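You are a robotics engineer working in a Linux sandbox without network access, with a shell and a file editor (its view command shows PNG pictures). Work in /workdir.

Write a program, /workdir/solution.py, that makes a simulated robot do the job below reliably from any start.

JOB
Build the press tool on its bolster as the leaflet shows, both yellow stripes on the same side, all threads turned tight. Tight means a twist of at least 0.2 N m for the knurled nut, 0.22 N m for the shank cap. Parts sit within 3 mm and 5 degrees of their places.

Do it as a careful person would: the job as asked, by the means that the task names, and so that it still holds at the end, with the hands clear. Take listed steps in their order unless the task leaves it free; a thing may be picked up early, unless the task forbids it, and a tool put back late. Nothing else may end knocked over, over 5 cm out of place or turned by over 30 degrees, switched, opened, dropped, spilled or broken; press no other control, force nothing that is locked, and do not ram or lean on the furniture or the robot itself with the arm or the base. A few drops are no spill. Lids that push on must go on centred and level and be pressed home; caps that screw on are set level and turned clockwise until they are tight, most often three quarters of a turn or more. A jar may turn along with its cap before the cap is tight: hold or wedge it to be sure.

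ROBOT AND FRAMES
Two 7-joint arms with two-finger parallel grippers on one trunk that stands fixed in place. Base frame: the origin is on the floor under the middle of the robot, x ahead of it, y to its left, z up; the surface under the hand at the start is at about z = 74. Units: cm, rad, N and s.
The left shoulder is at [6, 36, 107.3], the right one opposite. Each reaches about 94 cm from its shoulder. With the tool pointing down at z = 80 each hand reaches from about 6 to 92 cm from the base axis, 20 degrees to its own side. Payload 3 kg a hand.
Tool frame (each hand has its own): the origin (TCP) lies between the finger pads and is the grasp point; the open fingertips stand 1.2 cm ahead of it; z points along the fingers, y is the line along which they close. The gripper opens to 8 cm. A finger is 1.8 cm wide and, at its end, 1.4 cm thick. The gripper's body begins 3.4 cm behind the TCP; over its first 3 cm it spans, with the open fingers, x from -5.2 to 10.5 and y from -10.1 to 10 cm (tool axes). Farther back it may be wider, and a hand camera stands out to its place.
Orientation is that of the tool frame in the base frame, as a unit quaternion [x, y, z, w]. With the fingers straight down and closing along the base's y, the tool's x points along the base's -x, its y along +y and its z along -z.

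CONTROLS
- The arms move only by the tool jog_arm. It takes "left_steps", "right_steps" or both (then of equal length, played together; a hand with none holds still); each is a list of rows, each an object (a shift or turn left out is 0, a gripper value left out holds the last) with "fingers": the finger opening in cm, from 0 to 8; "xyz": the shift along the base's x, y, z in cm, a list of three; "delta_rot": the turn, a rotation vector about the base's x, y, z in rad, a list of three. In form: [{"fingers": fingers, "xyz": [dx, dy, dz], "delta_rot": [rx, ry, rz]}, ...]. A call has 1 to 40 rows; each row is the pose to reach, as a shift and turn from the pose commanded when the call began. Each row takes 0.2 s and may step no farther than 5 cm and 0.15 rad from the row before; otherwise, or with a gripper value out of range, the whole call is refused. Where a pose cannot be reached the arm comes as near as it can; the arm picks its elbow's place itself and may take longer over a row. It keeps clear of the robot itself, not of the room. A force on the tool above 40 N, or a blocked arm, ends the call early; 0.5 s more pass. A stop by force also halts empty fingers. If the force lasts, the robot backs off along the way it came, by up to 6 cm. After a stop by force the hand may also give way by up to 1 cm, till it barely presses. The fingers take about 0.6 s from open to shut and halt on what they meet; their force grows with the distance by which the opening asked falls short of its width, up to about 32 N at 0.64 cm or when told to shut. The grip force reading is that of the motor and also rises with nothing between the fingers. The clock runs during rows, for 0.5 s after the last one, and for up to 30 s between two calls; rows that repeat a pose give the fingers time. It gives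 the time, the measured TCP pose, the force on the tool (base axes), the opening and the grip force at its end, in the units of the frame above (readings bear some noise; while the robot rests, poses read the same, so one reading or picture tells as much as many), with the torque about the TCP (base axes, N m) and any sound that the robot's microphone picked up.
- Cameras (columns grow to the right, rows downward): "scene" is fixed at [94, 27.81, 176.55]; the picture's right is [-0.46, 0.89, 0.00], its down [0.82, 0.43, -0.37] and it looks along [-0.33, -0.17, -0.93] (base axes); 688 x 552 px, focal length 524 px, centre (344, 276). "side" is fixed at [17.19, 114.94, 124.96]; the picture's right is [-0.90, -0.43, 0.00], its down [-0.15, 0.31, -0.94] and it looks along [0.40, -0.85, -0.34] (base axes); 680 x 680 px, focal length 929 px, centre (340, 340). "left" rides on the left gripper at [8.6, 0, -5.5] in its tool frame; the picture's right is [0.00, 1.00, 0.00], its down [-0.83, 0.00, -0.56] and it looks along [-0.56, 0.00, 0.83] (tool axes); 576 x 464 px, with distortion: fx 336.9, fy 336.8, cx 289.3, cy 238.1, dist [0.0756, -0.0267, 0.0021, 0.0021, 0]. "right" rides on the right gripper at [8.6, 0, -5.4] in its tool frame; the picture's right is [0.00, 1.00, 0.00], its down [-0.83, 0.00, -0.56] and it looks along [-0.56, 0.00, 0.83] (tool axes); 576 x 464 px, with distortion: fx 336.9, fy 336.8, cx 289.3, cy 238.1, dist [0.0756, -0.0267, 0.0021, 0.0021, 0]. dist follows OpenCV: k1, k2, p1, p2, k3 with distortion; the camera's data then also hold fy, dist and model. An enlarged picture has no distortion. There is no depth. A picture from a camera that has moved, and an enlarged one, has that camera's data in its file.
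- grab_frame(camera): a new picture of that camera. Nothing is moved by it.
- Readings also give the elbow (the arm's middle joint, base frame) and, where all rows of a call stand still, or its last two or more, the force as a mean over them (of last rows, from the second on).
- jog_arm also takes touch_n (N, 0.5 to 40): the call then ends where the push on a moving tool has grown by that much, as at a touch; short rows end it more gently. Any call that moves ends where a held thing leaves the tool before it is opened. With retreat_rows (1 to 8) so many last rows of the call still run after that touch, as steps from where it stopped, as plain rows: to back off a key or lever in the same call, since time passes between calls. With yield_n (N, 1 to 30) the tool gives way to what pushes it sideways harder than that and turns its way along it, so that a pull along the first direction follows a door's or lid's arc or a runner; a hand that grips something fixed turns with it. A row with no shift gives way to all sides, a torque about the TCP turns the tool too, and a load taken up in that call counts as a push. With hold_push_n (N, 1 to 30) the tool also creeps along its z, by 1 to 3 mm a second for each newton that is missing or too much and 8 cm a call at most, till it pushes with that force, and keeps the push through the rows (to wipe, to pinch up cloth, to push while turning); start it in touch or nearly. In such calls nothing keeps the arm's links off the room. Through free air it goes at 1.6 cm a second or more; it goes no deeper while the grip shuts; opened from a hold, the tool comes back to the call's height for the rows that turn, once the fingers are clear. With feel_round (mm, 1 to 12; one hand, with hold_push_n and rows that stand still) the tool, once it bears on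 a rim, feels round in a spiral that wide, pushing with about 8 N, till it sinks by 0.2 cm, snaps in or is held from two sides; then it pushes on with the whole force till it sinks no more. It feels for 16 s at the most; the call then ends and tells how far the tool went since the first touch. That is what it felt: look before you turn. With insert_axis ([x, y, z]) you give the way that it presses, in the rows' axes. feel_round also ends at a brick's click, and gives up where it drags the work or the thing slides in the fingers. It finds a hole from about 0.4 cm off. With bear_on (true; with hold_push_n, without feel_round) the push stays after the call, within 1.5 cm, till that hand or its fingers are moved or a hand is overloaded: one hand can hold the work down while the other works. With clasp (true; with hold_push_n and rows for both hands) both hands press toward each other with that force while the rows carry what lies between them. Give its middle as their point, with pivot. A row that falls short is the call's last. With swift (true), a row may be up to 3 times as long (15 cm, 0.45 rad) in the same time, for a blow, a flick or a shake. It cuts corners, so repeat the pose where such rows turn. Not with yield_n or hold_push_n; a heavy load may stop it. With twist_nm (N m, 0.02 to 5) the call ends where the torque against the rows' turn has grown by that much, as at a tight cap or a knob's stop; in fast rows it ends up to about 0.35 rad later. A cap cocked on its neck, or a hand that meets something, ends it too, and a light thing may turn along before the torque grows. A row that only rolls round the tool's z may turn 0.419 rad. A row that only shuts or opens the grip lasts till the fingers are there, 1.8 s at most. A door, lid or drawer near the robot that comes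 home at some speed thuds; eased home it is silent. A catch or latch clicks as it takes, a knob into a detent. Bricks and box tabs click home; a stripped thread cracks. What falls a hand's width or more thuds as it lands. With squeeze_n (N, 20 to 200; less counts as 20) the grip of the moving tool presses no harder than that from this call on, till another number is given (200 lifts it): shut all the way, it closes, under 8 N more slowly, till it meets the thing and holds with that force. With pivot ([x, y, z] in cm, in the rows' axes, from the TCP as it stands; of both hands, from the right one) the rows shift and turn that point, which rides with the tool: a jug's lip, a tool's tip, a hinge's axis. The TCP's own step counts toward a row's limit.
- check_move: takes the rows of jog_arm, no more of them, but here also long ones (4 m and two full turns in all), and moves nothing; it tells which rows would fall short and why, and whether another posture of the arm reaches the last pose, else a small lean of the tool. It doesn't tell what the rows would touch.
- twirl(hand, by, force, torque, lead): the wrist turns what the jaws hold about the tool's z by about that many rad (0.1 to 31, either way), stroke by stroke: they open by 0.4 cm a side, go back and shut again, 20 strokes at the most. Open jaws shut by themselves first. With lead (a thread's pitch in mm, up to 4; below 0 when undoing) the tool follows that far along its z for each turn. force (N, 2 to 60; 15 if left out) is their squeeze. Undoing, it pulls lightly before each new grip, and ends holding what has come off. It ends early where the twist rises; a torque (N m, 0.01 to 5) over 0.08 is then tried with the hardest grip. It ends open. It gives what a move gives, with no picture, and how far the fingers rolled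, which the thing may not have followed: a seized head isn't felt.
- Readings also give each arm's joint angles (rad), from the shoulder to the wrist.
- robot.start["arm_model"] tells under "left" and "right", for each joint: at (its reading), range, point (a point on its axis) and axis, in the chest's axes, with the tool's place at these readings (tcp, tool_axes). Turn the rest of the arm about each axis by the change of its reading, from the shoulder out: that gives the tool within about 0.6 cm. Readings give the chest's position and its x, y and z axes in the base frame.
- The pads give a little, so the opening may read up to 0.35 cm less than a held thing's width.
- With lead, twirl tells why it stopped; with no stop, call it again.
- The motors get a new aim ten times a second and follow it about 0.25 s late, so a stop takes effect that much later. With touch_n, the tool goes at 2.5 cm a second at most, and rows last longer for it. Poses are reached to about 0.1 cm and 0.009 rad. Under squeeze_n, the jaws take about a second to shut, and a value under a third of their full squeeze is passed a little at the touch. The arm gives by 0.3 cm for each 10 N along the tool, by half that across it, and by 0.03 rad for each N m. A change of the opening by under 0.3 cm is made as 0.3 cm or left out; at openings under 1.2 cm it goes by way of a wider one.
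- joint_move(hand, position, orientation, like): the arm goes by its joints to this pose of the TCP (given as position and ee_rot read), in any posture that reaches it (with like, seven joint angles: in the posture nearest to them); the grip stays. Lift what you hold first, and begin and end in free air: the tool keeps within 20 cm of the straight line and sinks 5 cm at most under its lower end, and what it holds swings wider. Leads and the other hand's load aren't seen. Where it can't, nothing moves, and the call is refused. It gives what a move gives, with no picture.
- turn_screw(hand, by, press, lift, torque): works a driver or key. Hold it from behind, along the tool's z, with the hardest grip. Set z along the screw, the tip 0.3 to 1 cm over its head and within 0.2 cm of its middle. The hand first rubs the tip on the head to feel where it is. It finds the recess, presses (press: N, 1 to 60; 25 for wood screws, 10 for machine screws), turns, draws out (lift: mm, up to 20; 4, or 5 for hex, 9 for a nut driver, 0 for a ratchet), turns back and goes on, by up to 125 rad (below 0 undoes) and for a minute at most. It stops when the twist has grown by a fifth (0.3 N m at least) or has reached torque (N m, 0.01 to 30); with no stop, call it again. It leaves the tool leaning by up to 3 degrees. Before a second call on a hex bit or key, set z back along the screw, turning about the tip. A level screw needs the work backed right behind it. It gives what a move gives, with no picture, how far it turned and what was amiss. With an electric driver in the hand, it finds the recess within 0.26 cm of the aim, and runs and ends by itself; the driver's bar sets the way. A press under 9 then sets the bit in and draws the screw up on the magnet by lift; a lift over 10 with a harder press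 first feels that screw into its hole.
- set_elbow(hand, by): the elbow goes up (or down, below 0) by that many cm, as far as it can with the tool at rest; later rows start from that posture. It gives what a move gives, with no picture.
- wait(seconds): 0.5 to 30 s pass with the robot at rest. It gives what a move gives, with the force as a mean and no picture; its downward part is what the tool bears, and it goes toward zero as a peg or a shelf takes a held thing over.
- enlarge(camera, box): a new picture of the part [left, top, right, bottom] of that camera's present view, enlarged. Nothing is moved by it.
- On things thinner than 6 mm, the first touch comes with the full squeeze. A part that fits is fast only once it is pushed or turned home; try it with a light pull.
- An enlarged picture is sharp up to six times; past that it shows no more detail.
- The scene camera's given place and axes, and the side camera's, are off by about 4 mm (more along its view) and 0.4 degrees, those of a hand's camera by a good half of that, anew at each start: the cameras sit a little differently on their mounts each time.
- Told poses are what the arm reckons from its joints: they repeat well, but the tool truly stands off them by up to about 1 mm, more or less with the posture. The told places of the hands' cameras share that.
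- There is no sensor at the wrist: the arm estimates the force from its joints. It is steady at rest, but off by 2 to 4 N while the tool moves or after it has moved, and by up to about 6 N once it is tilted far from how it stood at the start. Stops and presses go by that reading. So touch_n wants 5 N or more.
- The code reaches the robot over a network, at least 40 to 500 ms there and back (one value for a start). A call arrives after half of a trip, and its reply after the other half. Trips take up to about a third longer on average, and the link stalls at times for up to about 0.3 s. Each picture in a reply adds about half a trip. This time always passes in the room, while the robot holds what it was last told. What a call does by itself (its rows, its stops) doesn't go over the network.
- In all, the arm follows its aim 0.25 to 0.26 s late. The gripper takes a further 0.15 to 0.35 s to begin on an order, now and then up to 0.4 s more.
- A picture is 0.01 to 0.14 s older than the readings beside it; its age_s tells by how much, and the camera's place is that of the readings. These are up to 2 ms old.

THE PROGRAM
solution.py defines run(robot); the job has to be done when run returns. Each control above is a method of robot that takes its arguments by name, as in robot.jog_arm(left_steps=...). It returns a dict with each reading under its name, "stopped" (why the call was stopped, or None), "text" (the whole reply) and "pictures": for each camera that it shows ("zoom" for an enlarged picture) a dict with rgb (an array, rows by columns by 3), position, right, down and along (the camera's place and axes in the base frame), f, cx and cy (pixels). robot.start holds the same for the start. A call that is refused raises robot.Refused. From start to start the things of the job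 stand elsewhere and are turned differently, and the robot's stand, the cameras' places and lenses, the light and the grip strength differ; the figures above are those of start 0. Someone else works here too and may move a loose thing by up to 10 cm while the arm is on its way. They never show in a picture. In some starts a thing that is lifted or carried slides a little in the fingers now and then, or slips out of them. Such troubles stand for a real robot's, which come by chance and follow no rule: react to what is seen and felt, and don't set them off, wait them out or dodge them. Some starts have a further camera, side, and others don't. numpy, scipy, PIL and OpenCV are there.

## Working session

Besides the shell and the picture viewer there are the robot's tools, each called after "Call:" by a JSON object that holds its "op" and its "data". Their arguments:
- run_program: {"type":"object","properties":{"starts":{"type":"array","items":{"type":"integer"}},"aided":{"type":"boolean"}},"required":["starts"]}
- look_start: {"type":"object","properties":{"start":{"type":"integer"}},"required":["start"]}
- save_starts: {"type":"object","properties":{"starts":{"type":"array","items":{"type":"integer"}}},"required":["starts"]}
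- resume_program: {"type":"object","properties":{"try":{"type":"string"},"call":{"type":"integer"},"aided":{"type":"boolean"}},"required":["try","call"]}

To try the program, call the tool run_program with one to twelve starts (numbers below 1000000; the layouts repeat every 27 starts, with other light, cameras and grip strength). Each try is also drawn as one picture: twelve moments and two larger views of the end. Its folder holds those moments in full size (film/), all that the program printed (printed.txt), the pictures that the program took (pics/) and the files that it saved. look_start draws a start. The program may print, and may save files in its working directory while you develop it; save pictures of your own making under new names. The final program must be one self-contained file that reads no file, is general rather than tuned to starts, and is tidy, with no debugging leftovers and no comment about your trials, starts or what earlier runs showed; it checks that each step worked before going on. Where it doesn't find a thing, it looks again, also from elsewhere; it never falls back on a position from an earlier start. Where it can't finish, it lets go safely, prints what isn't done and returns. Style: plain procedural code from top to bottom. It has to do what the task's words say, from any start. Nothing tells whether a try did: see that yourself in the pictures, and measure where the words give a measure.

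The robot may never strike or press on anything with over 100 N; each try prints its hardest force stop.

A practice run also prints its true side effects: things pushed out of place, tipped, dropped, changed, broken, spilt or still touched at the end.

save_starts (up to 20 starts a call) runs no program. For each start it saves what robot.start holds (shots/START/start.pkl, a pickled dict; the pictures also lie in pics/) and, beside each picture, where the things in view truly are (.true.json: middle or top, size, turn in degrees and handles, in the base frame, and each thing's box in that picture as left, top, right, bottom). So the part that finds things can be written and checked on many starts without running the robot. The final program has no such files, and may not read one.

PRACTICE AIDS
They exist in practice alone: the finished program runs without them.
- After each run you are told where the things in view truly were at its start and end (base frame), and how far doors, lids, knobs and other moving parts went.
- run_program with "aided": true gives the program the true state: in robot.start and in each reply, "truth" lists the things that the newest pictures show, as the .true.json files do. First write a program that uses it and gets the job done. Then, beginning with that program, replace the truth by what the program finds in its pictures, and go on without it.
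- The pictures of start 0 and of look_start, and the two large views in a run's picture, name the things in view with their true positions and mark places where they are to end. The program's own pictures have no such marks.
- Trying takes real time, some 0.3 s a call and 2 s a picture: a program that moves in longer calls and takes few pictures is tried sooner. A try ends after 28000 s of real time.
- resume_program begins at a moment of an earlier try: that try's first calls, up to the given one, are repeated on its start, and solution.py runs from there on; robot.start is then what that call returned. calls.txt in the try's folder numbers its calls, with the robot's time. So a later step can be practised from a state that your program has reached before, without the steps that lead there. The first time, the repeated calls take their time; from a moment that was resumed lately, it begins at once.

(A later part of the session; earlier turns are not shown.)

View /workdir/runs/002_start0/pics/001_zoom.png

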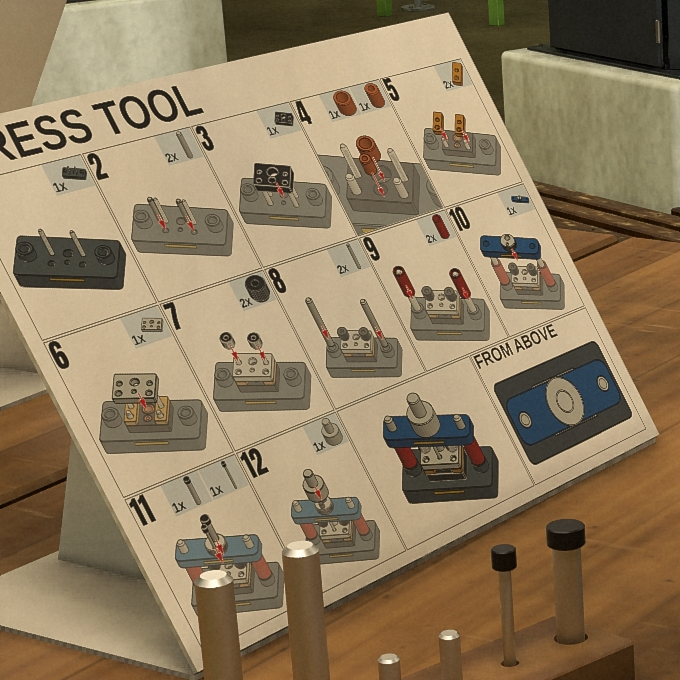

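View /workdir/runs/002_start0/pics/008_zoom.png

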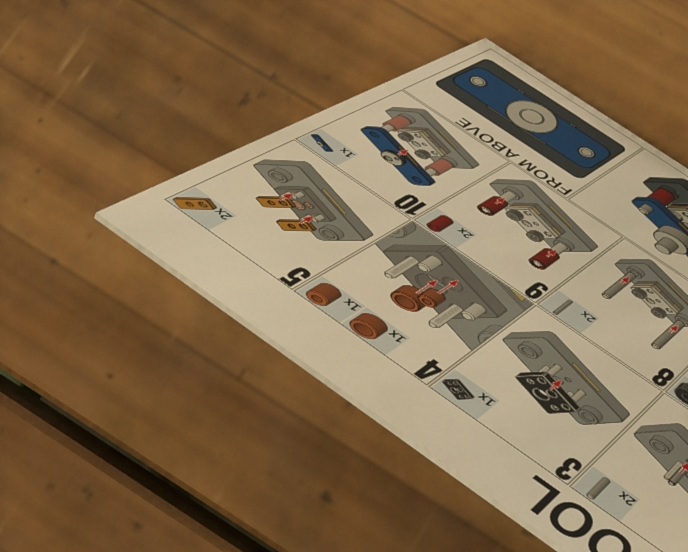

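View /workdir/runs/002_start0/pics/010_zoom.png

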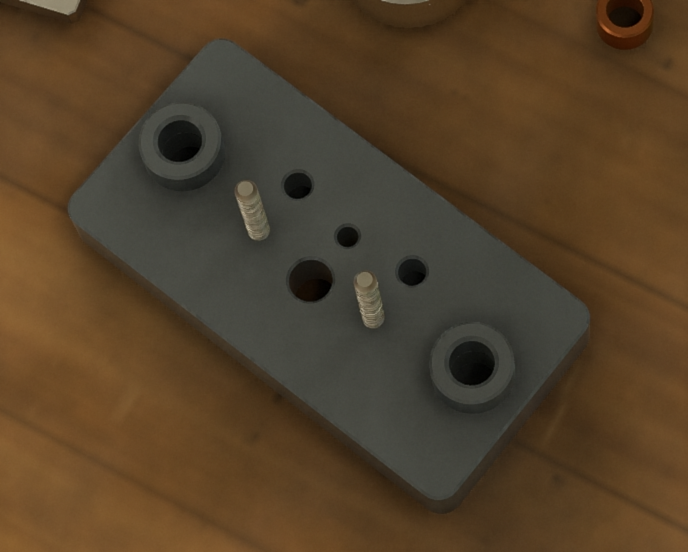

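View /workdir/runs/002_start0/film.png

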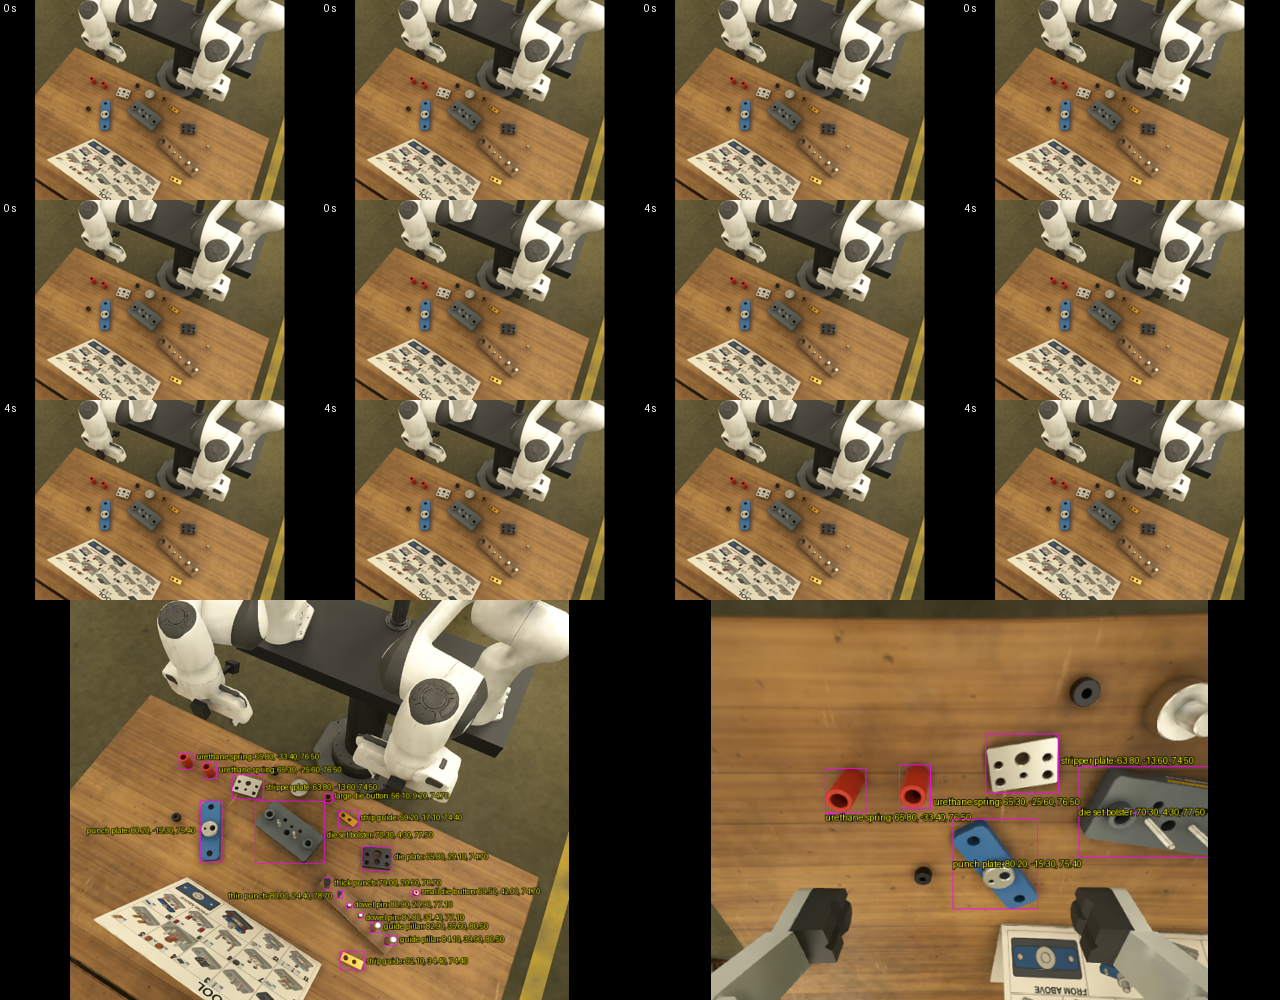

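```bash
cd /workdir; cat > mont.py <<'E'
import sys,cv2,numpy as np
def mont(files,out,cols=3,scale=1.0,labels=None):
    ims=[cv2.imread(f) if isinstance(f,str) else f for f in files]
    h=max(i.shape[0] for i in ims); w=max(i.shape[1] for i in ims)
    rows=(len(ims)+cols-1)//cols
    M=np.zeros((rows*h,cols*w,3),np.uint8)
    for k,i in enumerate(ims):
        r,c=divmod(k,cols); M[r*h:r*h+i.shape[0],c*w:c*w+i.shape[1]]=i
        t=labels[k] if labels else (files[k][-28:] if isinstance(files[k],str) else str(k))
        cv2.putText(M,t,(c*w+4,r*h+18),cv2.FONT_HERSHEY_SIMPLEX,0.55,(0,255,0),1,cv2.LINE_AA)
    if scale!=1: M=cv2.resize(M,None,fx=scale,fy=scale,interpolation=cv2.INTER_AREA)
    cv2.imwrite(out,M)
if __name__=='__main__':
    mont(sys.argv[4:],sys.argv[1],int(sys.argv[2]),float(sys.argv[3]))
E
mkdir -p v; python3 mont.py v/a.png 3 0.9 shots/{1,2,3,4,5,6}/pics/000_scene.png; python3 mont.py v/b.png 3 0.9 shots/{7,8,9,10,11,12}/pics/000_scene.png
python3 - <<'E'
import pickle,json,numpy as np
for s in range(20):
    d=pickle.load(open(f'/workdir/shots/{s}/start.pkl','rb'))
    T={}
    for c in d['pictures']:
        for t in json.load(open(f'/workdir/shots/{s}/pics/000_{c}.true.json'))['things']:
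            T[(t['name'],tuple(t['centre']))]=t
    print(s,list(d['pictures']),d['left_position'],d['right_position'],d['chest position'],np.round(d['pictures']['scene']['position'],0),len(T))
    print('   ',' | '.join(f"{t['name'].replace(' ','')[:9]} {t['centre'][0]:.0f},{t['centre'][1]:.0f},{t['yaw']:.0f}" for t in sorted(T.values(),key=lambda t:t['name'])))
    if s<6: print('   ',sorted(set((t['name'],tuple(t['size']),tuple(t['foot_top_z'])) for t in T.values())))
E
```

```text
0 ['scene', 'right', 'left', 'side'] [57.59, 25.81, 104.22] [57.67, -20.59, 99.01] [-0.0, 0.0, 107.3] [ 94.  28. 177.] 16
    dieplate 66,29,111 | diesetbol 70,4,-100 | dowelpin 82,31,-105 | dowelpin 81,28,-105 | guidepill 84,40,-105 | guidepill 83,36,-105 | largedieb 56,9,-163 | punchplat 80,-15,32 | smalldieb 70,42,-115 | stripguid 59,17,-11 | stripguid 92,34,4 | stripperp 64,-14,100 | thickpunc 79,21,-105 | thinpunch 80,24,-105 | urethanes 66,-33,-115 | urethanes 65,-26,-47
    [('die plate', (7.6, 5.6, 1.4), (74.0, 75.4)), ('die set bolster', (18.0, 9.0, 7.0), (74.0, 81.0)), ('dowel pin', (1.0, 1.0, 4.6), (74.8, 79.4)), ('guide pillar', (1.6, 1.6, 11.4), (74.8, 86.2)), ('large die button', (2.2, 2.2, 1.4), (74.0, 75.4)), ('punch plate', (17.2, 5.2, 2.8), (74.0, 76.8)), ('small die button', (1.4, 1.4, 1.4), (74.0, 75.4)), ('strip guide', (2.2, 5.6, 0.8), (74.0, 74.8)), ('stripper plate', (7.6, 5.6, 1.0), (74.0, 75.0)), ('thick punch', (1.9, 1.9, 7.8), (74.8, 82.6)), ('thin punch', (1.2, 1.2, 7.8), (74.8, 82.6)), ('urethane spring', (2.8, 2.8, 5.0), (74.0, 79.0))]
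1 ['scene', 'right', 'left', 'side'] [62.35, 18.28, 102.17] [49.85, -28.43, 108.22] [-0.01, -0.0, 107.3] [ 38. -21. 179.] 16
    dieplate 64,16,-36 | diesetbol 71,-5,-93 | dowelpin 79,22,-90 | dowelpin 79,18,-90 | guidepill 79,30,-90 | guidepill 79,26,-90 | largedieb 68,24,-66 | punchplat 78,-36,107 | smalldieb 55,-8,88 | stripguid 84,3,159 | stripguid 86,18,161 | stripperp 52,-20,-142 | thickpunc 79,10,-90 | thinpunch 79,14,-90 | urethanes 61,5,127 | urethanes 82,-21,-43
    [('die plate', (7.6, 5.6, 1.4), (74.0, 75.4)), ('die set bolster', (18.0, 9.0, 7.0), (74.0, 81.0)), ('dowel pin', (1.0, 1.0, 4.6), (74.8, 79.4)), ('guide pillar', (1.6, 1.6, 11.4), (74.8, 86.2)), ('large die button', (2.2, 2.2, 1.4), (74.0, 75.4)), ('punch plate', (17.2, 5.2, 2.8), (74.0, 76.8)), ('small die button', (1.4, 1.4, 1.4), (74.0, 75.4)), ('strip guide', (2.2, 5.6, 0.8), (74.0, 74.8)), ('stripper plate', (7.6, 5.6, 1.0), (74.0, 75.0)), ('thick punch', (1.9, 1.9, 7.8), (74.8, 82.6)), ('thin punch', (1.2, 1.2, 7.8), (74.8, 82.6)), ('urethane spring', (2.8, 2.8, 5.0), (74.0, 79.0))]
2 ['scene', 'right', 'left', 'side'] [62.37, 20.8, 107.34] [59.27, -28.39, 106.61] [-0.0, 0.0, 107.29] [ 58.  19. 222.] 16
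    dieplate 69,17,109 | diesetbol 54,0,122 | dowelpin 82,24,-88 | dowelpin 82,20,-88 | guidepill 82,32,-88 | guidepill 82,28,-88 | largedieb 82,39,-155 | punchplat 78,-13,-57 | smalldieb 64,39,-28 | stripguid 67,7,26 | stripguid 73,38,33 | stripperp 59,-22,65 | thickpunc 82,12,-88 | thinpunch 82,16,-88 | urethanes 80,1,62 | urethanes 50,-25,-44
    [('die plate', (7.6, 5.6, 1.4), (74.0, 75.4)), ('die set bolster', (18.0, 9.0, 7.0), (74.0, 81.0)), ('dowel pin', (1.0, 1.0, 4.6), (74.8, 79.4)), ('guide pillar', (1.6, 1.6, 11.4), (74.8, 86.2)), ('large die button', (2.2, 2.2, 1.4), (74.0, 75.4)), ('punch plate', (17.2, 5.2, 2.8), (74.0, 76.8)), ('small die button', (1.4, 1.4, 1.4), (74.0, 75.4)), ('strip guide', (2.2, 5.6, 0.8), (74.0, 74.8)), ('stripper plate', (7.6, 5.6, 1.0), (74.0, 75.0)), ('thick punch', (1.9, 1.9, 7.8), (74.8, 82.6)), ('thin punch', (1.2, 1.2, 7.8), (74.8, 82.6)), ('urethane spring', (2.8, 2.8, 5.0), (74.0, 79.0))]
3 ['scene', 'right', 'left', 'side'] [41.39, 58.66, 99.67] [57.29, -30.08, 103.06] [0.0, -0.0, 107.29] [ 87.   1. 197.] 16
    dieplate 58,28,157 | diesetbol 78,-5,3 | dowelpin 83,15,-94 | dowelpin 83,12,-94 | guidepill 84,24,-94 | guidepill 83,20,-94 | largedieb 83,40,29 | punchplat 88,-41,29 | smalldieb 63,12,112 | stripguid 72,6,69 | stripguid 63,-2,-134 | stripperp 72,-16,173 | thickpunc 82,4,-94 | thinpunch 82,8,-94 | urethanes 63,-27,61 | urethanes 56,-36,17
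    [('die plate', (7.6, 5.6, 1.4), (74.0, 75.4)), ('die set bolster', (18.0, 9.0, 7.0), (74.0, 81.0)), ('dowel pin', (1.0, 1.0, 4.6), (74.8, 79.4)), ('guide pillar', (1.6, 1.6, 11.4), (74.8, 86.2)), ('large die button', (2.2, 2.2, 1.4), (74.0, 75.4)), ('punch plate', (17.2, 5.2, 2.8), (74.0, 76.8)), ('small die button', (1.4, 1.4, 1.4), (74.0, 75.4)), ('strip guide', (2.2, 5.6, 0.8), (74.0, 74.8)), ('stripper plate', (7.6, 5.6, 1.0), (74.0, 75.0)), ('thick punch', (1.9, 1.9, 7.8), (74.8, 82.6)), ('thin punch', (1.2, 1.2, 7.8), (74.8, 82.6)), ('urethane spring', (2.8, 2.8, 5.0), (74.0, 79.0))]
4 ['scene', 'right', 'left', 'side'] [59.61, 18.74, 99.54] [53.17, -28.68, 108.3] [-0.01, 0.0, 107.3] [ 49. -16. 186.] 16
    dieplate 59,18,54 | diesetbol 70,-4,166 | dowelpin 78,18,-95 | dowelpin 78,14,-95 | guidepill 79,27,-95 | guidepill 78,22,-95 | largedieb 51,13,-89 | punchplat 56,-30,31 | smalldieb 55,8,71 | stripguid 82,44,166 | stripguid 54,27,118 | stripperp 70,-16,-167 | thickpunc 77,7,-95 | thinpunch 77,11,-95 | urethanes 77,-24,124 | urethanes 51,-6,160
    [('die plate', (7.6, 5.6, 1.4), (74.0, 75.4)), ('die set bolster', (18.0, 9.0, 7.0), (74.0, 81.0)), ('dowel pin', (1.0, 1.0, 4.6), (74.8, 79.4)), ('guide pillar', (1.6, 1.6, 11.4), (74.8, 86.2)), ('large die button', (2.2, 2.2, 1.4), (74.0, 75.4)), ('punch plate', (17.2, 5.2, 2.8), (74.0, 76.8)), ('small die button', (1.4, 1.4, 1.4), (74.0, 75.4)), ('strip guide', (2.2, 5.6, 0.8), (74.0, 74.8)), ('stripper plate', (7.6, 5.6, 1.0), (74.0, 75.0)), ('thick punch', (1.9, 1.9, 7.8), (74.8, 82.6)), ('thin punch', (1.2, 1.2, 7.8), (74.8, 82.6)), ('urethane spring', (2.8, 2.8, 5.0), (74.0, 79.0))]
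5 ['scene', 'right', 'left', 'side'] [57.06, 26.9, 106.35] [58.51, -25.69, 103.59] [0.01, -0.02, 107.3] [ 82.  18. 185.] 16
    dieplate 54,34,107 | diesetbol 69,6,-89 | dowelpin 80,30,-88 | dowelpin 80,26,-88 | guidepill 79,39,-88 | guidepill 79,34,-88 | largedieb 72,44,94 | punchplat 80,-15,-85 | smalldieb 72,36,-137 | stripguid 58,21,89 | stripguid 67,51,121 | stripperp 53,-9,-141 | thickpunc 80,19,-88 | thinpunch 80,23,-88 | urethanes 57,-30,68 | urethanes 71,-8,-172
    [('die plate', (7.6, 5.6, 1.4), (74.0, 75.4)), ('die set bolster', (18.0, 9.0, 7.0), (74.0, 81.0)), ('dowel pin', (1.0, 1.0, 4.6), (74.8, 79.4)), ('guide pillar', (1.6, 1.6, 11.4), (74.8, 86.2)), ('large die button', (2.2, 2.2, 1.4), (74.0, 75.4)), ('punch plate', (17.2, 5.2, 2.8), (74.0, 76.8)), ('small die button', (1.4, 1.4, 1.4), (74.0, 75.4)), ('strip guide', (2.2, 5.6, 0.8), (74.0, 74.8)), ('stripper plate', (7.6, 5.6, 1.0), (74.0, 75.0)), ('thick punch', (1.9, 1.9, 7.8), (74.8, 82.6)), ('thin punch', (1.2, 1.2, 7.8), (74.8, 82.6)), ('urethane spring', (2.8, 2.8, 5.0), (74.0, 79.0))]
6 ['scene', 'right', 'left', 'side'] [33.16, 68.02, 99.32] [53.28, -11.62, 101.4] [0.01, 0.0, 107.28] [ 51.  15. 192.] 16
    dieplate 55,34,-178 | diesetbol 68,19,-91 | dowelpin 81,32,-87 | dowelpin 81,29,-87 | guidepill 81,41,-87 | guidepill 81,36,-87 | largedieb 52,20,88 | punchplat 77,-6,122 | smalldieb 59,18,65 | stripguid 83,48,167 | stripguid 70,58,25 | stripperp 64,-12,-45 | thickpunc 82,21,-87 | thinpunch 81,25,-87 | urethanes 80,14,82 | urethanes 68,-24,59
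7 ['scene', 'right', 'left', 'side'] [56.6, 38.33, 105.22] [56.75, -17.11, 106.89] [0.02, -0.01, 107.31] [ 22.  -4. 186.] 16
    dieplate 79,51,131 | diesetbol 63,25,14 | dowelpin 81,32,-88 | dowelpin 81,29,-88 | guidepill 80,41,-88 | guidepill 81,37,-88 | largedieb 68,45,153 | punchplat 68,8,-151 | smalldieb 80,12,103 | stripguid 73,39,-164 | stripguid 54,40,21 | stripperp 65,-39,57 | thickpunc 81,21,-88 | thinpunch 81,25,-88 | urethanes 50,1,20 | urethanes 72,-10,-112
8 ['scene', 'right', 'left', 'side'] [62.76, 21.25, 100.16] [53.83, -32.29, 106.25] [-0.01, -0.0, 107.3] [ 25. -24. 218.] 16
    dieplate 67,16,-82 | diesetbol 71,-3,-60 | dowelpin 79,24,-97 | dowelpin 78,20,-97 | guidepill 80,33,-97 | guidepill 79,28,-97 | largedieb 53,28,-90 | punchplat 79,-36,-91 | smalldieb 84,2,85 | stripguid 92,26,133 | stripguid 58,22,-50 | stripperp 68,-49,171 | thickpunc 77,13,-97 | thinpunch 78,17,-97 | urethanes 49,-16,75 | urethanes 63,-19,-165
9 ['scene', 'right', 'left', 'side'] [56.94, 25.76, 108.4] [55.42, -23.33, 105.22] [0.0, -0.02, 107.3] [ 76.  10. 186.] 16
    dieplate 57,46,30 | diesetbol 68,10,54 | dowelpin 77,42,-100 | dowelpin 76,38,-100 | guidepill 78,51,-100 | guidepill 78,46,-100 | largedieb 55,20,48 | punchplat 84,-22,68 | smalldieb 64,38,152 | stripguid 64,33,-98 | stripguid 64,52,5 | stripperp 50,12,117 | thickpunc 75,31,-100 | thinpunch 76,35,-100 | urethanes 68,-36,-10 | urethanes 68,-16,104
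10 ['scene', 'right', 'left', 'side'] [58.56, 20.33, 108.42] [58.23, -32.46, 104.71] [-0.0, -0.0, 107.29] [ 86.  -0. 221.] 16
    dieplate 64,21,-103 | diesetbol 74,5,141 | dowelpin 75,30,-72 | dowelpin 76,26,-72 | guidepill 72,38,-72 | guidepill 74,34,-72 | largedieb 90,33,171 | punchplat 68,-18,177 | smalldieb 58,-3,-129 | stripguid 81,49,-101 | stripguid 63,33,-3 | stripperp 56,-34,151 | thickpunc 79,19,-72 | thinpunch 78,23,-72 | urethanes 53,9,-23 | urethanes 51,-24,47
11 ['scene', 'right', 'left', 'side'] [59.7, 13.78, 100.97] [57.09, -29.47, 105.09] [0.01, 0.01, 107.3] [ 81.  26. 183.] 16
    dieplate 65,26,-142 | diesetbol 75,-10,-117 | dowelpin 81,17,-86 | dowelpin 81,13,-86 | guidepill 80,26,-86 | guidepill 80,21,-86 | largedieb 64,43,15 | punchplat 89,-30,1 | smalldieb 65,16,160 | stripguid 76,33,-27 | stripguid 58,9,64 | stripperp 88,-7,-83 | thickpunc 81,6,-86 | thinpunch 81,10,-86 | urethanes 56,-6,-63 | urethanes 60,-19,-121
12 ['scene', 'right', 'left', 'side'] [60.33, 22.14, 100.41] [60.3, -29.32, 105.66] [0.0, -0.01, 107.3] [ 91.   2. 185.] 16
    dieplate 57,29,-55 | diesetbol 62,0,-137 | dowelpin 74,25,-56 | dowelpin 76,22,-56 | guidepill 69,33,-56 | guidepill 71,29,-56 | largedieb 61,-12,179 | punchplat 78,-21,88 | smalldieb 62,19,66 | stripguid 77,1,-119 | stripguid 72,46,-5 | stripperp 55,-24,-164 | thickpunc 80,16,-56 | thinpunch 78,19,-56 | urethanes 88,-31,67 | urethanes 68,-32,115
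13 ['scene', 'right', 'left', 'side'] [56.67, 34.75, 106.76] [57.69, -24.47, 106.82] [-0.02, -0.0, 107.31] [ 65.   8. 185.] 16
    dieplate 69,41,-77 | diesetbol 61,17,89 | dowelpin 81,40,-89 | dowelpin 81,36,-89 | guidepill 81,49,-89 | guidepill 81,44,-89 | largedieb 67,31,-151 | punchplat 62,-15,-26 | smalldieb 82,13,-67 | stripguid 64,52,41 | stripguid 72,54,94 | stripperp 80,-8,165 | thickpunc 82,29,-89 | thinpunch 81,33,-89 | urethanes 66,-25,-76 | urethanes 62,4,-14
14 ['scene', 'right', 'left', 'side'] [36.54, 64.82, 101.72] [55.54, -26.13, 103.59] [-0.0, -0.01, 107.3] [ 24.  19. 189.] 16
    dieplate 72,26,-71 | diesetbol 75,7,56 | dowelpin 85,33,-91 | dowelpin 85,29,-91 | guidepill 85,42,-91 | guidepill 85,37,-91 | largedieb 54,21,-63 | punchplat 92,-25,-174 | smalldieb 55,26,40 | stripguid 56,10,-85 | stripguid 75,39,3 | stripperp 74,-9,-180 | thickpunc 85,22,-91 | thinpunch 85,26,-91 | urethanes 58,-16,-104 | urethanes 83,-17,-115
15 ['scene', 'right', 'left', 'side'] [46.3, 33.2, 102.42] [53.98, -9.59, 105.4] [-0.0, 0.01, 107.3] [ 36.  28. 184.] 16
    dieplate 64,61,-37 | diesetbol 72,18,0 | dowelpin 78,39,-99 | dowelpin 77,35,-99 | guidepill 79,47,-99 | guidepill 78,43,-99 | largedieb 55,43,123 | punchplat 79,-10,-90 | smalldieb 53,49,-17 | stripguid 86,50,9 | stripguid 63,31,-114 | stripperp 68,-1,2 | thickpunc 76,28,-99 | thinpunch 76,32,-99 | urethanes 68,6,-13 | urethanes 80,7,-76
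16 ['scene', 'right', 'left', 'side'] [52.31, 29.53, 104.52] [47.11, -20.43, 101.21] [-0.0, -0.02, 107.3] [ 54. -25. 180.] 16
    dieplate 51,18,-73 | diesetbol 76,0,-173 | dowelpin 76,31,-95 | dowelpin 76,27,-95 | guidepill 77,40,-95 | guidepill 77,35,-95 | largedieb 51,5,115 | punchplat 73,-18,50 | smalldieb 60,20,73 | stripguid 87,37,108 | stripguid 64,26,-169 | stripperp 60,4,-37 | thickpunc 75,20,-95 | thinpunch 76,24,-95 | urethanes 58,-4,70 | urethanes 50,-1,-33
17 ['scene', 'right', 'left', 'side'] [64.13, 20.51, 101.89] [60.17, -35.0, 99.78] [0.0, 0.01, 107.3] [ 50. -15. 183.] 16
    dieplate 69,41,86 | diesetbol 69,5,127 | dowelpin 82,32,-86 | dowelpin 82,29,-86 | guidepill 81,41,-86 | guidepill 82,37,-86 | largedieb 52,30,-158 | punchplat 52,-26,103 | smalldieb 57,-0,-56 | stripguid 51,19,43 | stripguid 70,32,162 | stripperp 48,-6,-80 | thickpunc 83,21,-86 | thinpunch 82,25,-86 | urethanes 76,-35,147 | urethanes 70,-38,-77
18 ['scene', 'right', 'left', 'side'] [58.6, 28.19, 103.92] [55.6, -22.4, 107.4] [-0.01, 0.01, 107.3] [ 52.   3. 180.] 16
    dieplate 59,32,131 | diesetbol 80,10,-91 | dowelpin 79,36,-108 | dowelpin 78,33,-108 | guidepill 81,45,-108 | guidepill 80,41,-108 | largedieb 62,-7,57 | punchplat 83,-15,-100 | smalldieb 88,22,-29 | stripguid 68,43,-34 | stripguid 56,20,29 | stripperp 72,-7,141 | thickpunc 75,26,-108 | thinpunch 76,30,-108 | urethanes 75,-33,104 | urethanes 74,-18,-78
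19 ['scene', 'right', 'left', 'side'] [51.55, 19.65, 108.5] [50.65, -16.04, 104.41] [-0.0, 0.01, 107.29] [ 77.  11. 184.] 16
    dieplate 63,39,156 | diesetbol 72,14,-99 | dowelpin 80,44,-85 | dowelpin 80,40,-85 | guidepill 79,53,-85 | guidepill 80,48,-85 | largedieb 63,31,96 | punchplat 78,-9,-55 | smalldieb 81,13,150 | stripguid 61,55,-154 | stripguid 51,44,86 | stripperp 61,-11,-29 | thickpunc 81,33,-85 | thinpunch 81,37,-85 | urethanes 85,-22,-100 | urethanes 60,9,-120
```

View /workdir/v/a.png

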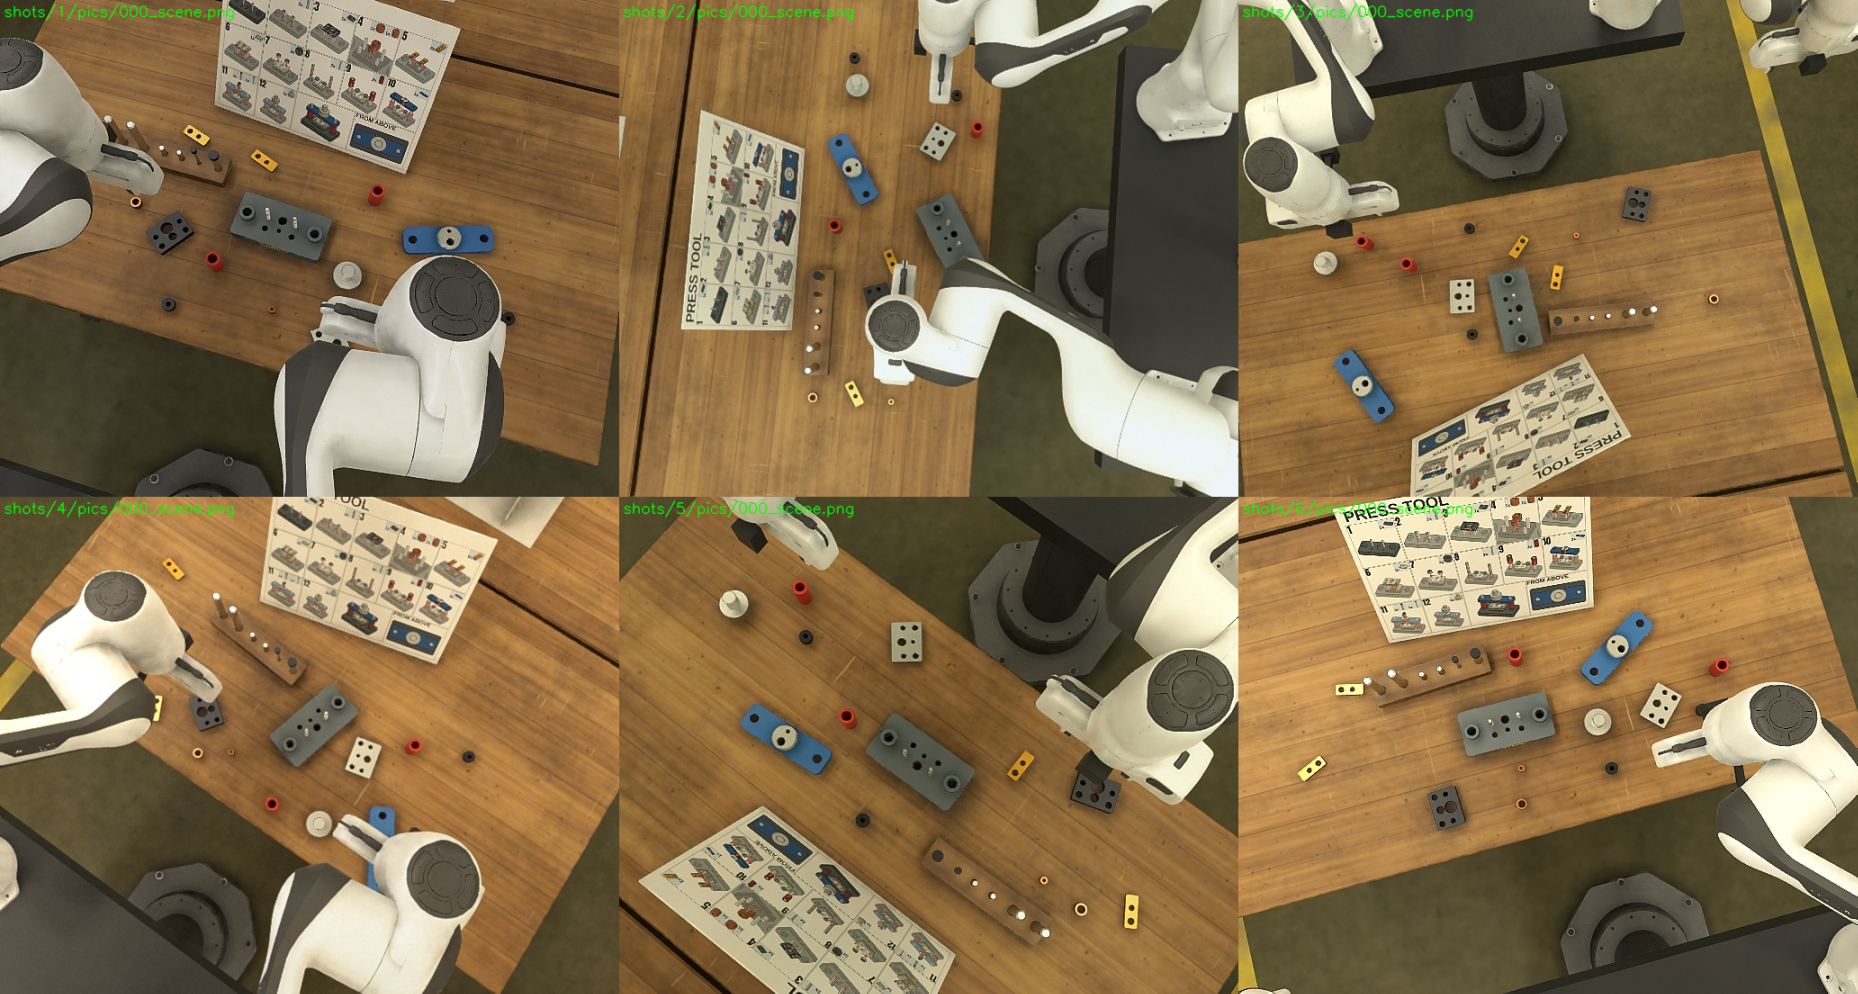

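```bash
cd /workdir; cat > solution.py <<'E'
def run(robot):
    for b in ([235,0,375,112],[345,0,485,112],[400,20,520,116],[235,60,375,172],[310,90,460,200],[340,50,450,138],[290,60,380,132]):
        robot.enlarge(camera="scene", box=b)
    for b in ([250,205,375,305],[440,230,555,300],[155,230,225,290],[360,280,420,330],[110,120,260,220],[170,320,215,355]):
        robot.enlarge(camera="scene", box=b)
E
```

```text
(no output)
```

Call:
{"op": "run_program", "data": {"starts": [1]}}

```text
start 1: the program ran to its end; ended at 8 s after 13 calls; force stops 0; side effects: none; picture: runs/003_start1/film.png
truly, at the start (base frame, cm): die set bolster middle [71.2, -4.8, 77.5], turned -93.0 degrees; guide pillar middle [79.0, 30.5, 80.5], turned -90.0 degrees; dowel pin middle [79.0, 21.7, 77.1], turned -90.0 degrees; strip guide middle [83.9, 2.7, 74.4], turned 159.0 degrees; urethane spring middle [60.7, 5.0, 76.5], turned 127.0 degrees; guide pillar middle [79.0, 26.0, 80.5], turned -90.0 degrees; dowel pin middle [79.0, 18.1, 77.1], turned -90.0 degrees; strip guide middle [85.5, 17.8, 74.4], turned 161.0 degrees; urethane spring middle [82.1, -20.8, 76.5], turned -43.0 degrees; die plate middle [64.3, 15.6, 74.7], turned -36.0 degrees; stripper plate middle [52.2, -20.3, 74.5], turned -142.0 degrees; punch plate middle [77.7, -36.2, 75.4], turned 107.0 degrees; small die button middle [55.4, -7.9, 74.7], turned 88.0 degrees; thin punch middle [79.0, 14.5, 78.7], turned -90.0 degrees; large die button middle [68.2, 24.1, 74.7], turned -66.0 degrees; thick punch middle [79.0, 10.5, 78.7], turned -90.0 degrees
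truly, at the end (base frame, cm): die set bolster middle [71.2, -4.8, 77.5], turned -93.0 degrees; guide pillar middle [79.0, 30.5, 80.5], turned -90.0 degrees; dowel pin middle [79.0, 21.7, 77.1], turned -90.0 degrees; strip guide middle [83.9, 2.7, 74.4], turned 159.0 degrees; urethane spring middle [60.7, 5.0, 76.5], turned 127.0 degrees; guide pillar middle [79.0, 26.0, 80.5], turned -90.0 degrees; dowel pin middle [79.0, 18.1, 77.1], turned -90.0 degrees; strip guide middle [85.5, 17.8, 74.4], turned 161.0 degrees; urethane spring middle [82.1, -20.8, 76.5], turned -43.0 degrees; die plate middle [64.3, 15.6, 74.7], turned -36.0 degrees; stripper plate middle [52.2, -20.3, 74.5], turned -142.0 degrees; punch plate middle [77.7, -36.2, 75.4], turned 107.0 degrees; small die button middle [55.4, -7.9, 74.7], turned 88.0 degrees; thin punch middle [79.0, 14.5, 78.7], turned -90.0 degrees; large die button middle [68.2, 24.1, 74.7], turned -66.0 degrees; thick punch middle [79.0, 10.5, 78.7], turned -90.0 degrees
```

```bash
cd /workdir; python3 mont.py v/a.png 3 1 runs/003_start1/pics/00[1-6]_zoom.png;  python3 mont.py v/b.png 3 1 runs/003_start1/pics/00[89]_zoom.png runs/003_start1/pics/01?_zoom.png
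```

```text
(no output)
```

View /workdir/v/a.png

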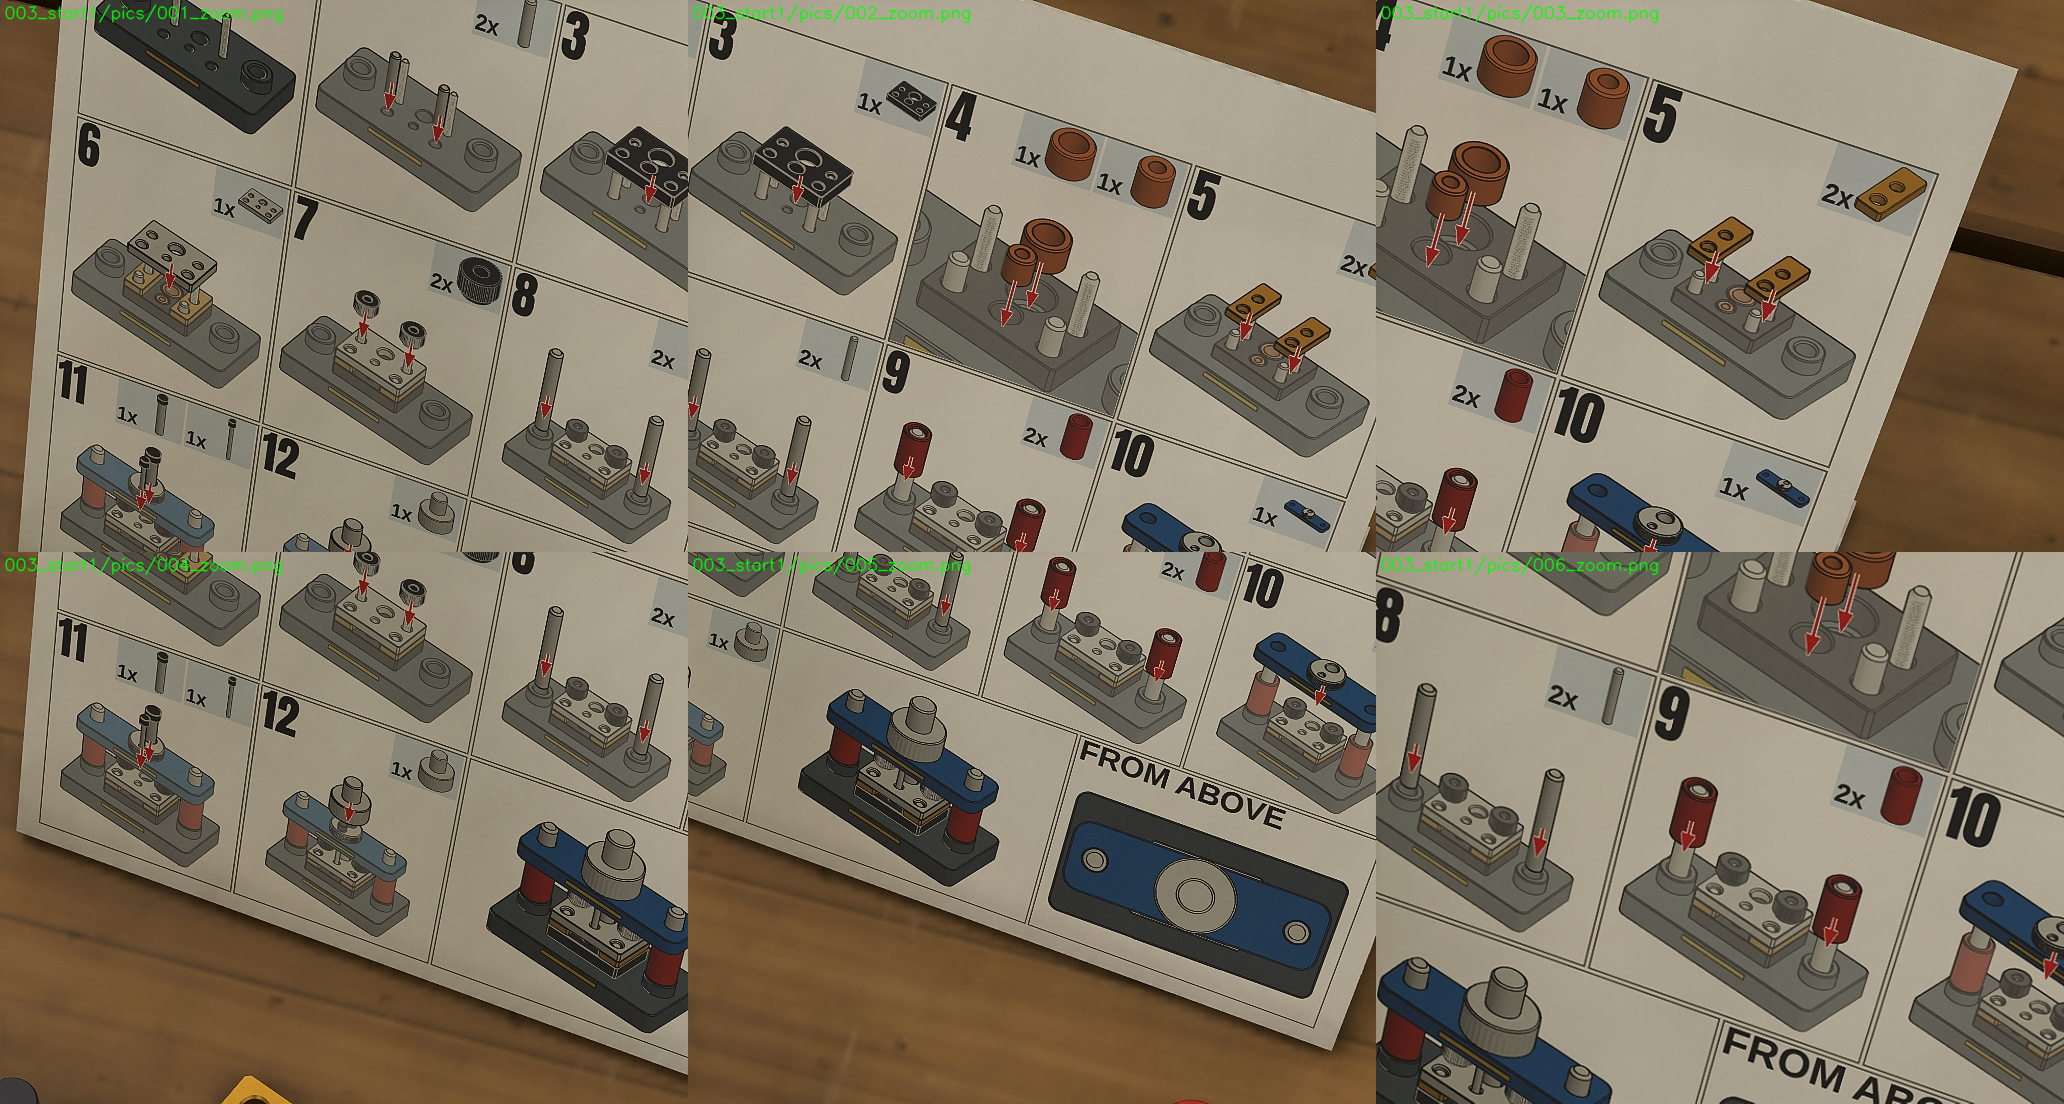

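View /workdir/v/b.png

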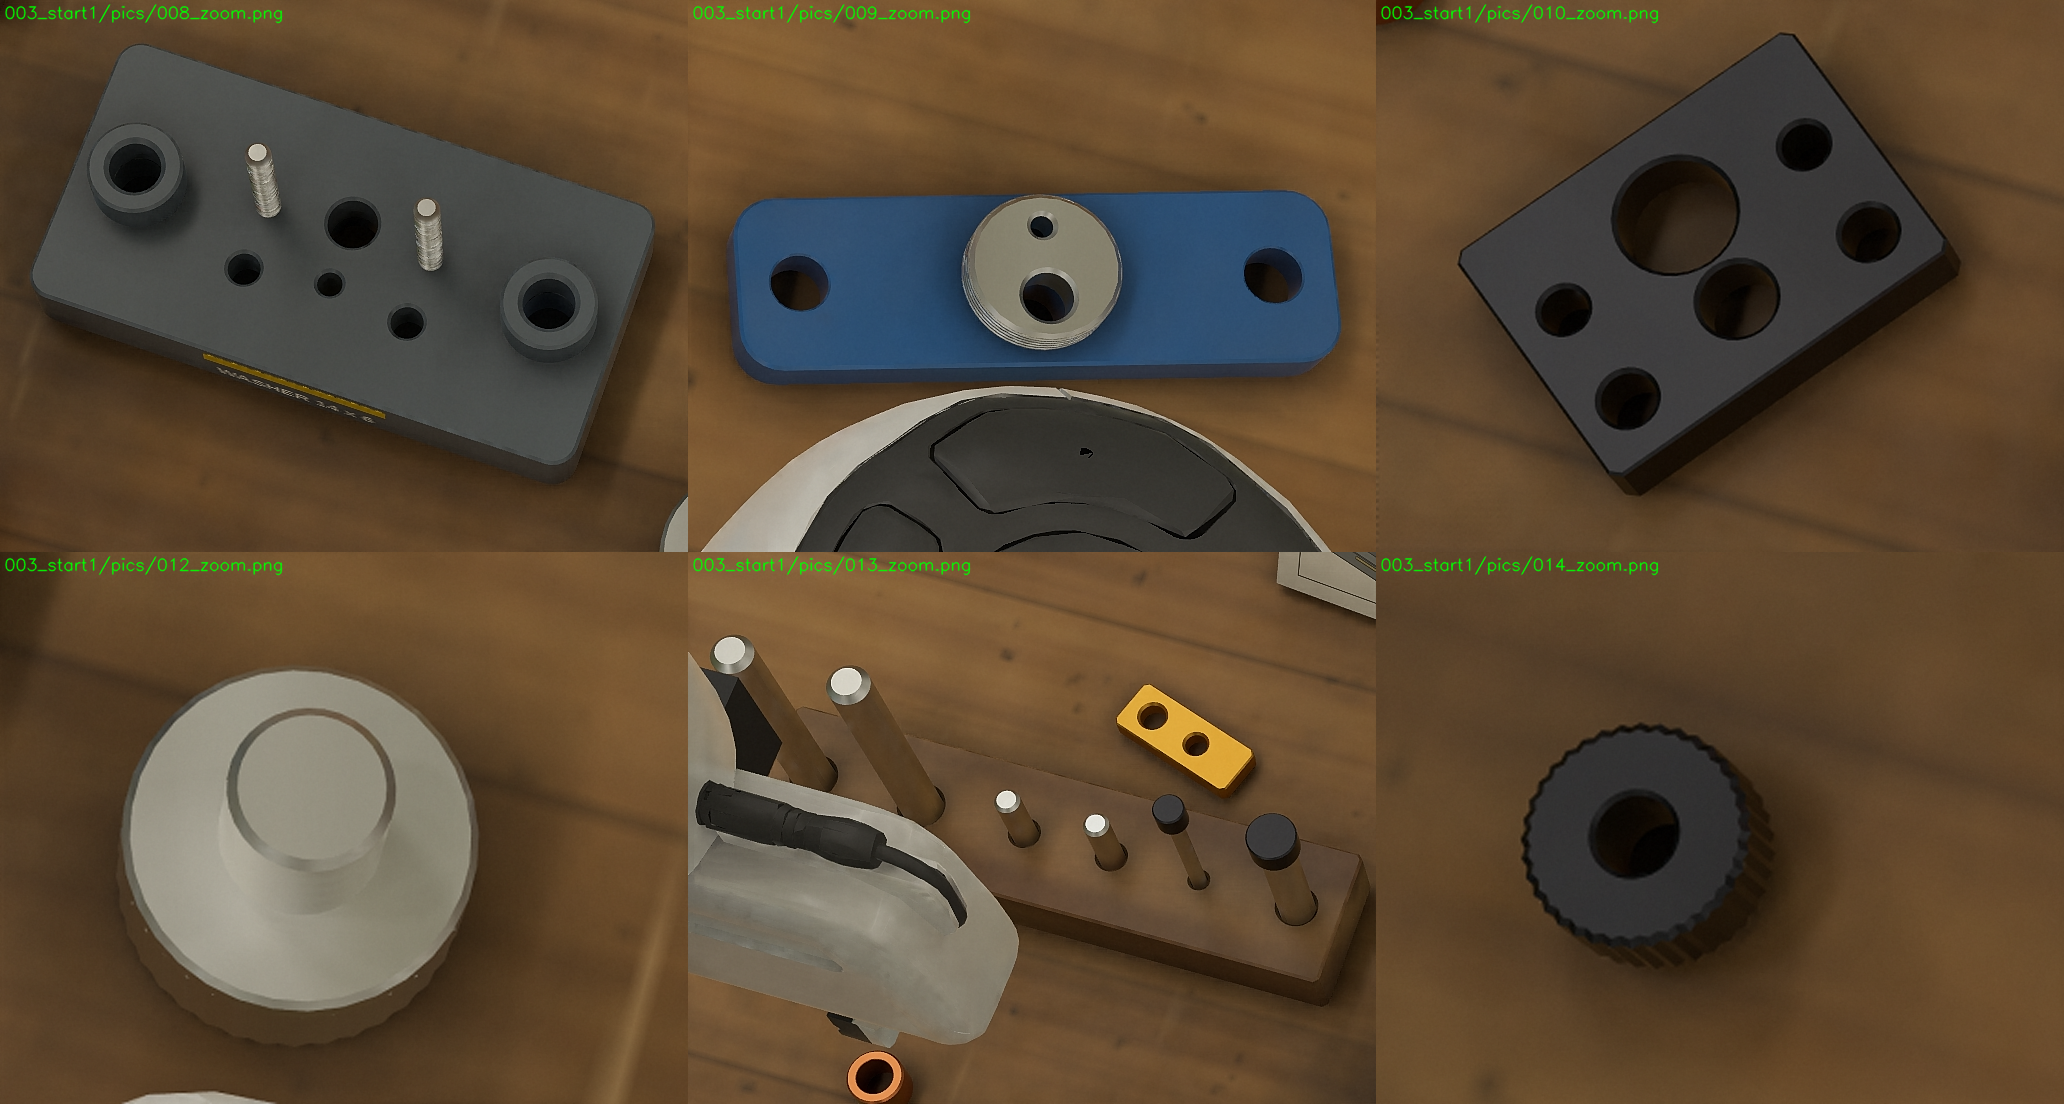

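```bash
cd /workdir
cat > solution.py <<'E'
import time, os, numpy as np
from scipy.spatial.transform import Rotation as Rot
def run(robot):
    print(os.getcwd(), os.listdir('.'), os.path.exists('/workdir/mont.py'), os.cpu_count())
    print([a for a in dir(robot) if not a.startswith('_')])
    def T(f,**k):
        t=time.time(); r=getattr(robot,f)(**k); print(f, round(time.time()-t,2), r.get('t'), list(r.get('pictures',{})), r['stopped']); return r
    r=T('jog_arm',left_steps=[{'xyz':[0,0,-0.2*i]} for i in range(1,11)]); print(r['text'])
    r=T('jog_arm',left_steps=[{'xyz':[0,0,0.05*i]} for i in range(1,41)])
    r=T('wait',seconds=5); print(r['text'])
    r=T('grab_frame',camera='left'); print(r['text'], r.keys())
    r=T('enlarge',camera='left',box=[100,100,300,200]); print(r['text'], {k:(v if k!='rgb' else v.shape) for k,v in r['pictures']['zoom'].items()})
    r=T('enlarge',camera='left',box=[0,0,576,464]); print(r['text'], {k:(v if k!='rgb' else v.shape) for k,v in r['pictures']['zoom'].items()})
    r=T('check_move',left_steps=[{'xyz':[35,8,-29]}]); print(r['text'], r.keys())
    r=T('check_move',left_steps=[{'xyz':[28,8,-29]}]); print(r['text'])
    r=T('check_move',left_steps=[{'xyz':[27,8,-29]}]); print(r['text'])
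    # right hand shown to the side camera
    r=T('enlarge',camera='side',box=[270,60,470,260])
    a=-0.444
    r=T('jog_arm',left_steps=[{'delta_rot':[0,0,0.444*i/5]} for i in range(1,6)])
    r=T('enlarge',camera='side',box=[270,60,470,260])
    r=T('jog_arm',left_steps=[{'delta_rot':[0,0,1.571*i/12]} for i in range(1,13)]); print(r['text'])
    r=T('enlarge',camera='side',box=[230,60,470,300])
E
```

```text
(no output)
```

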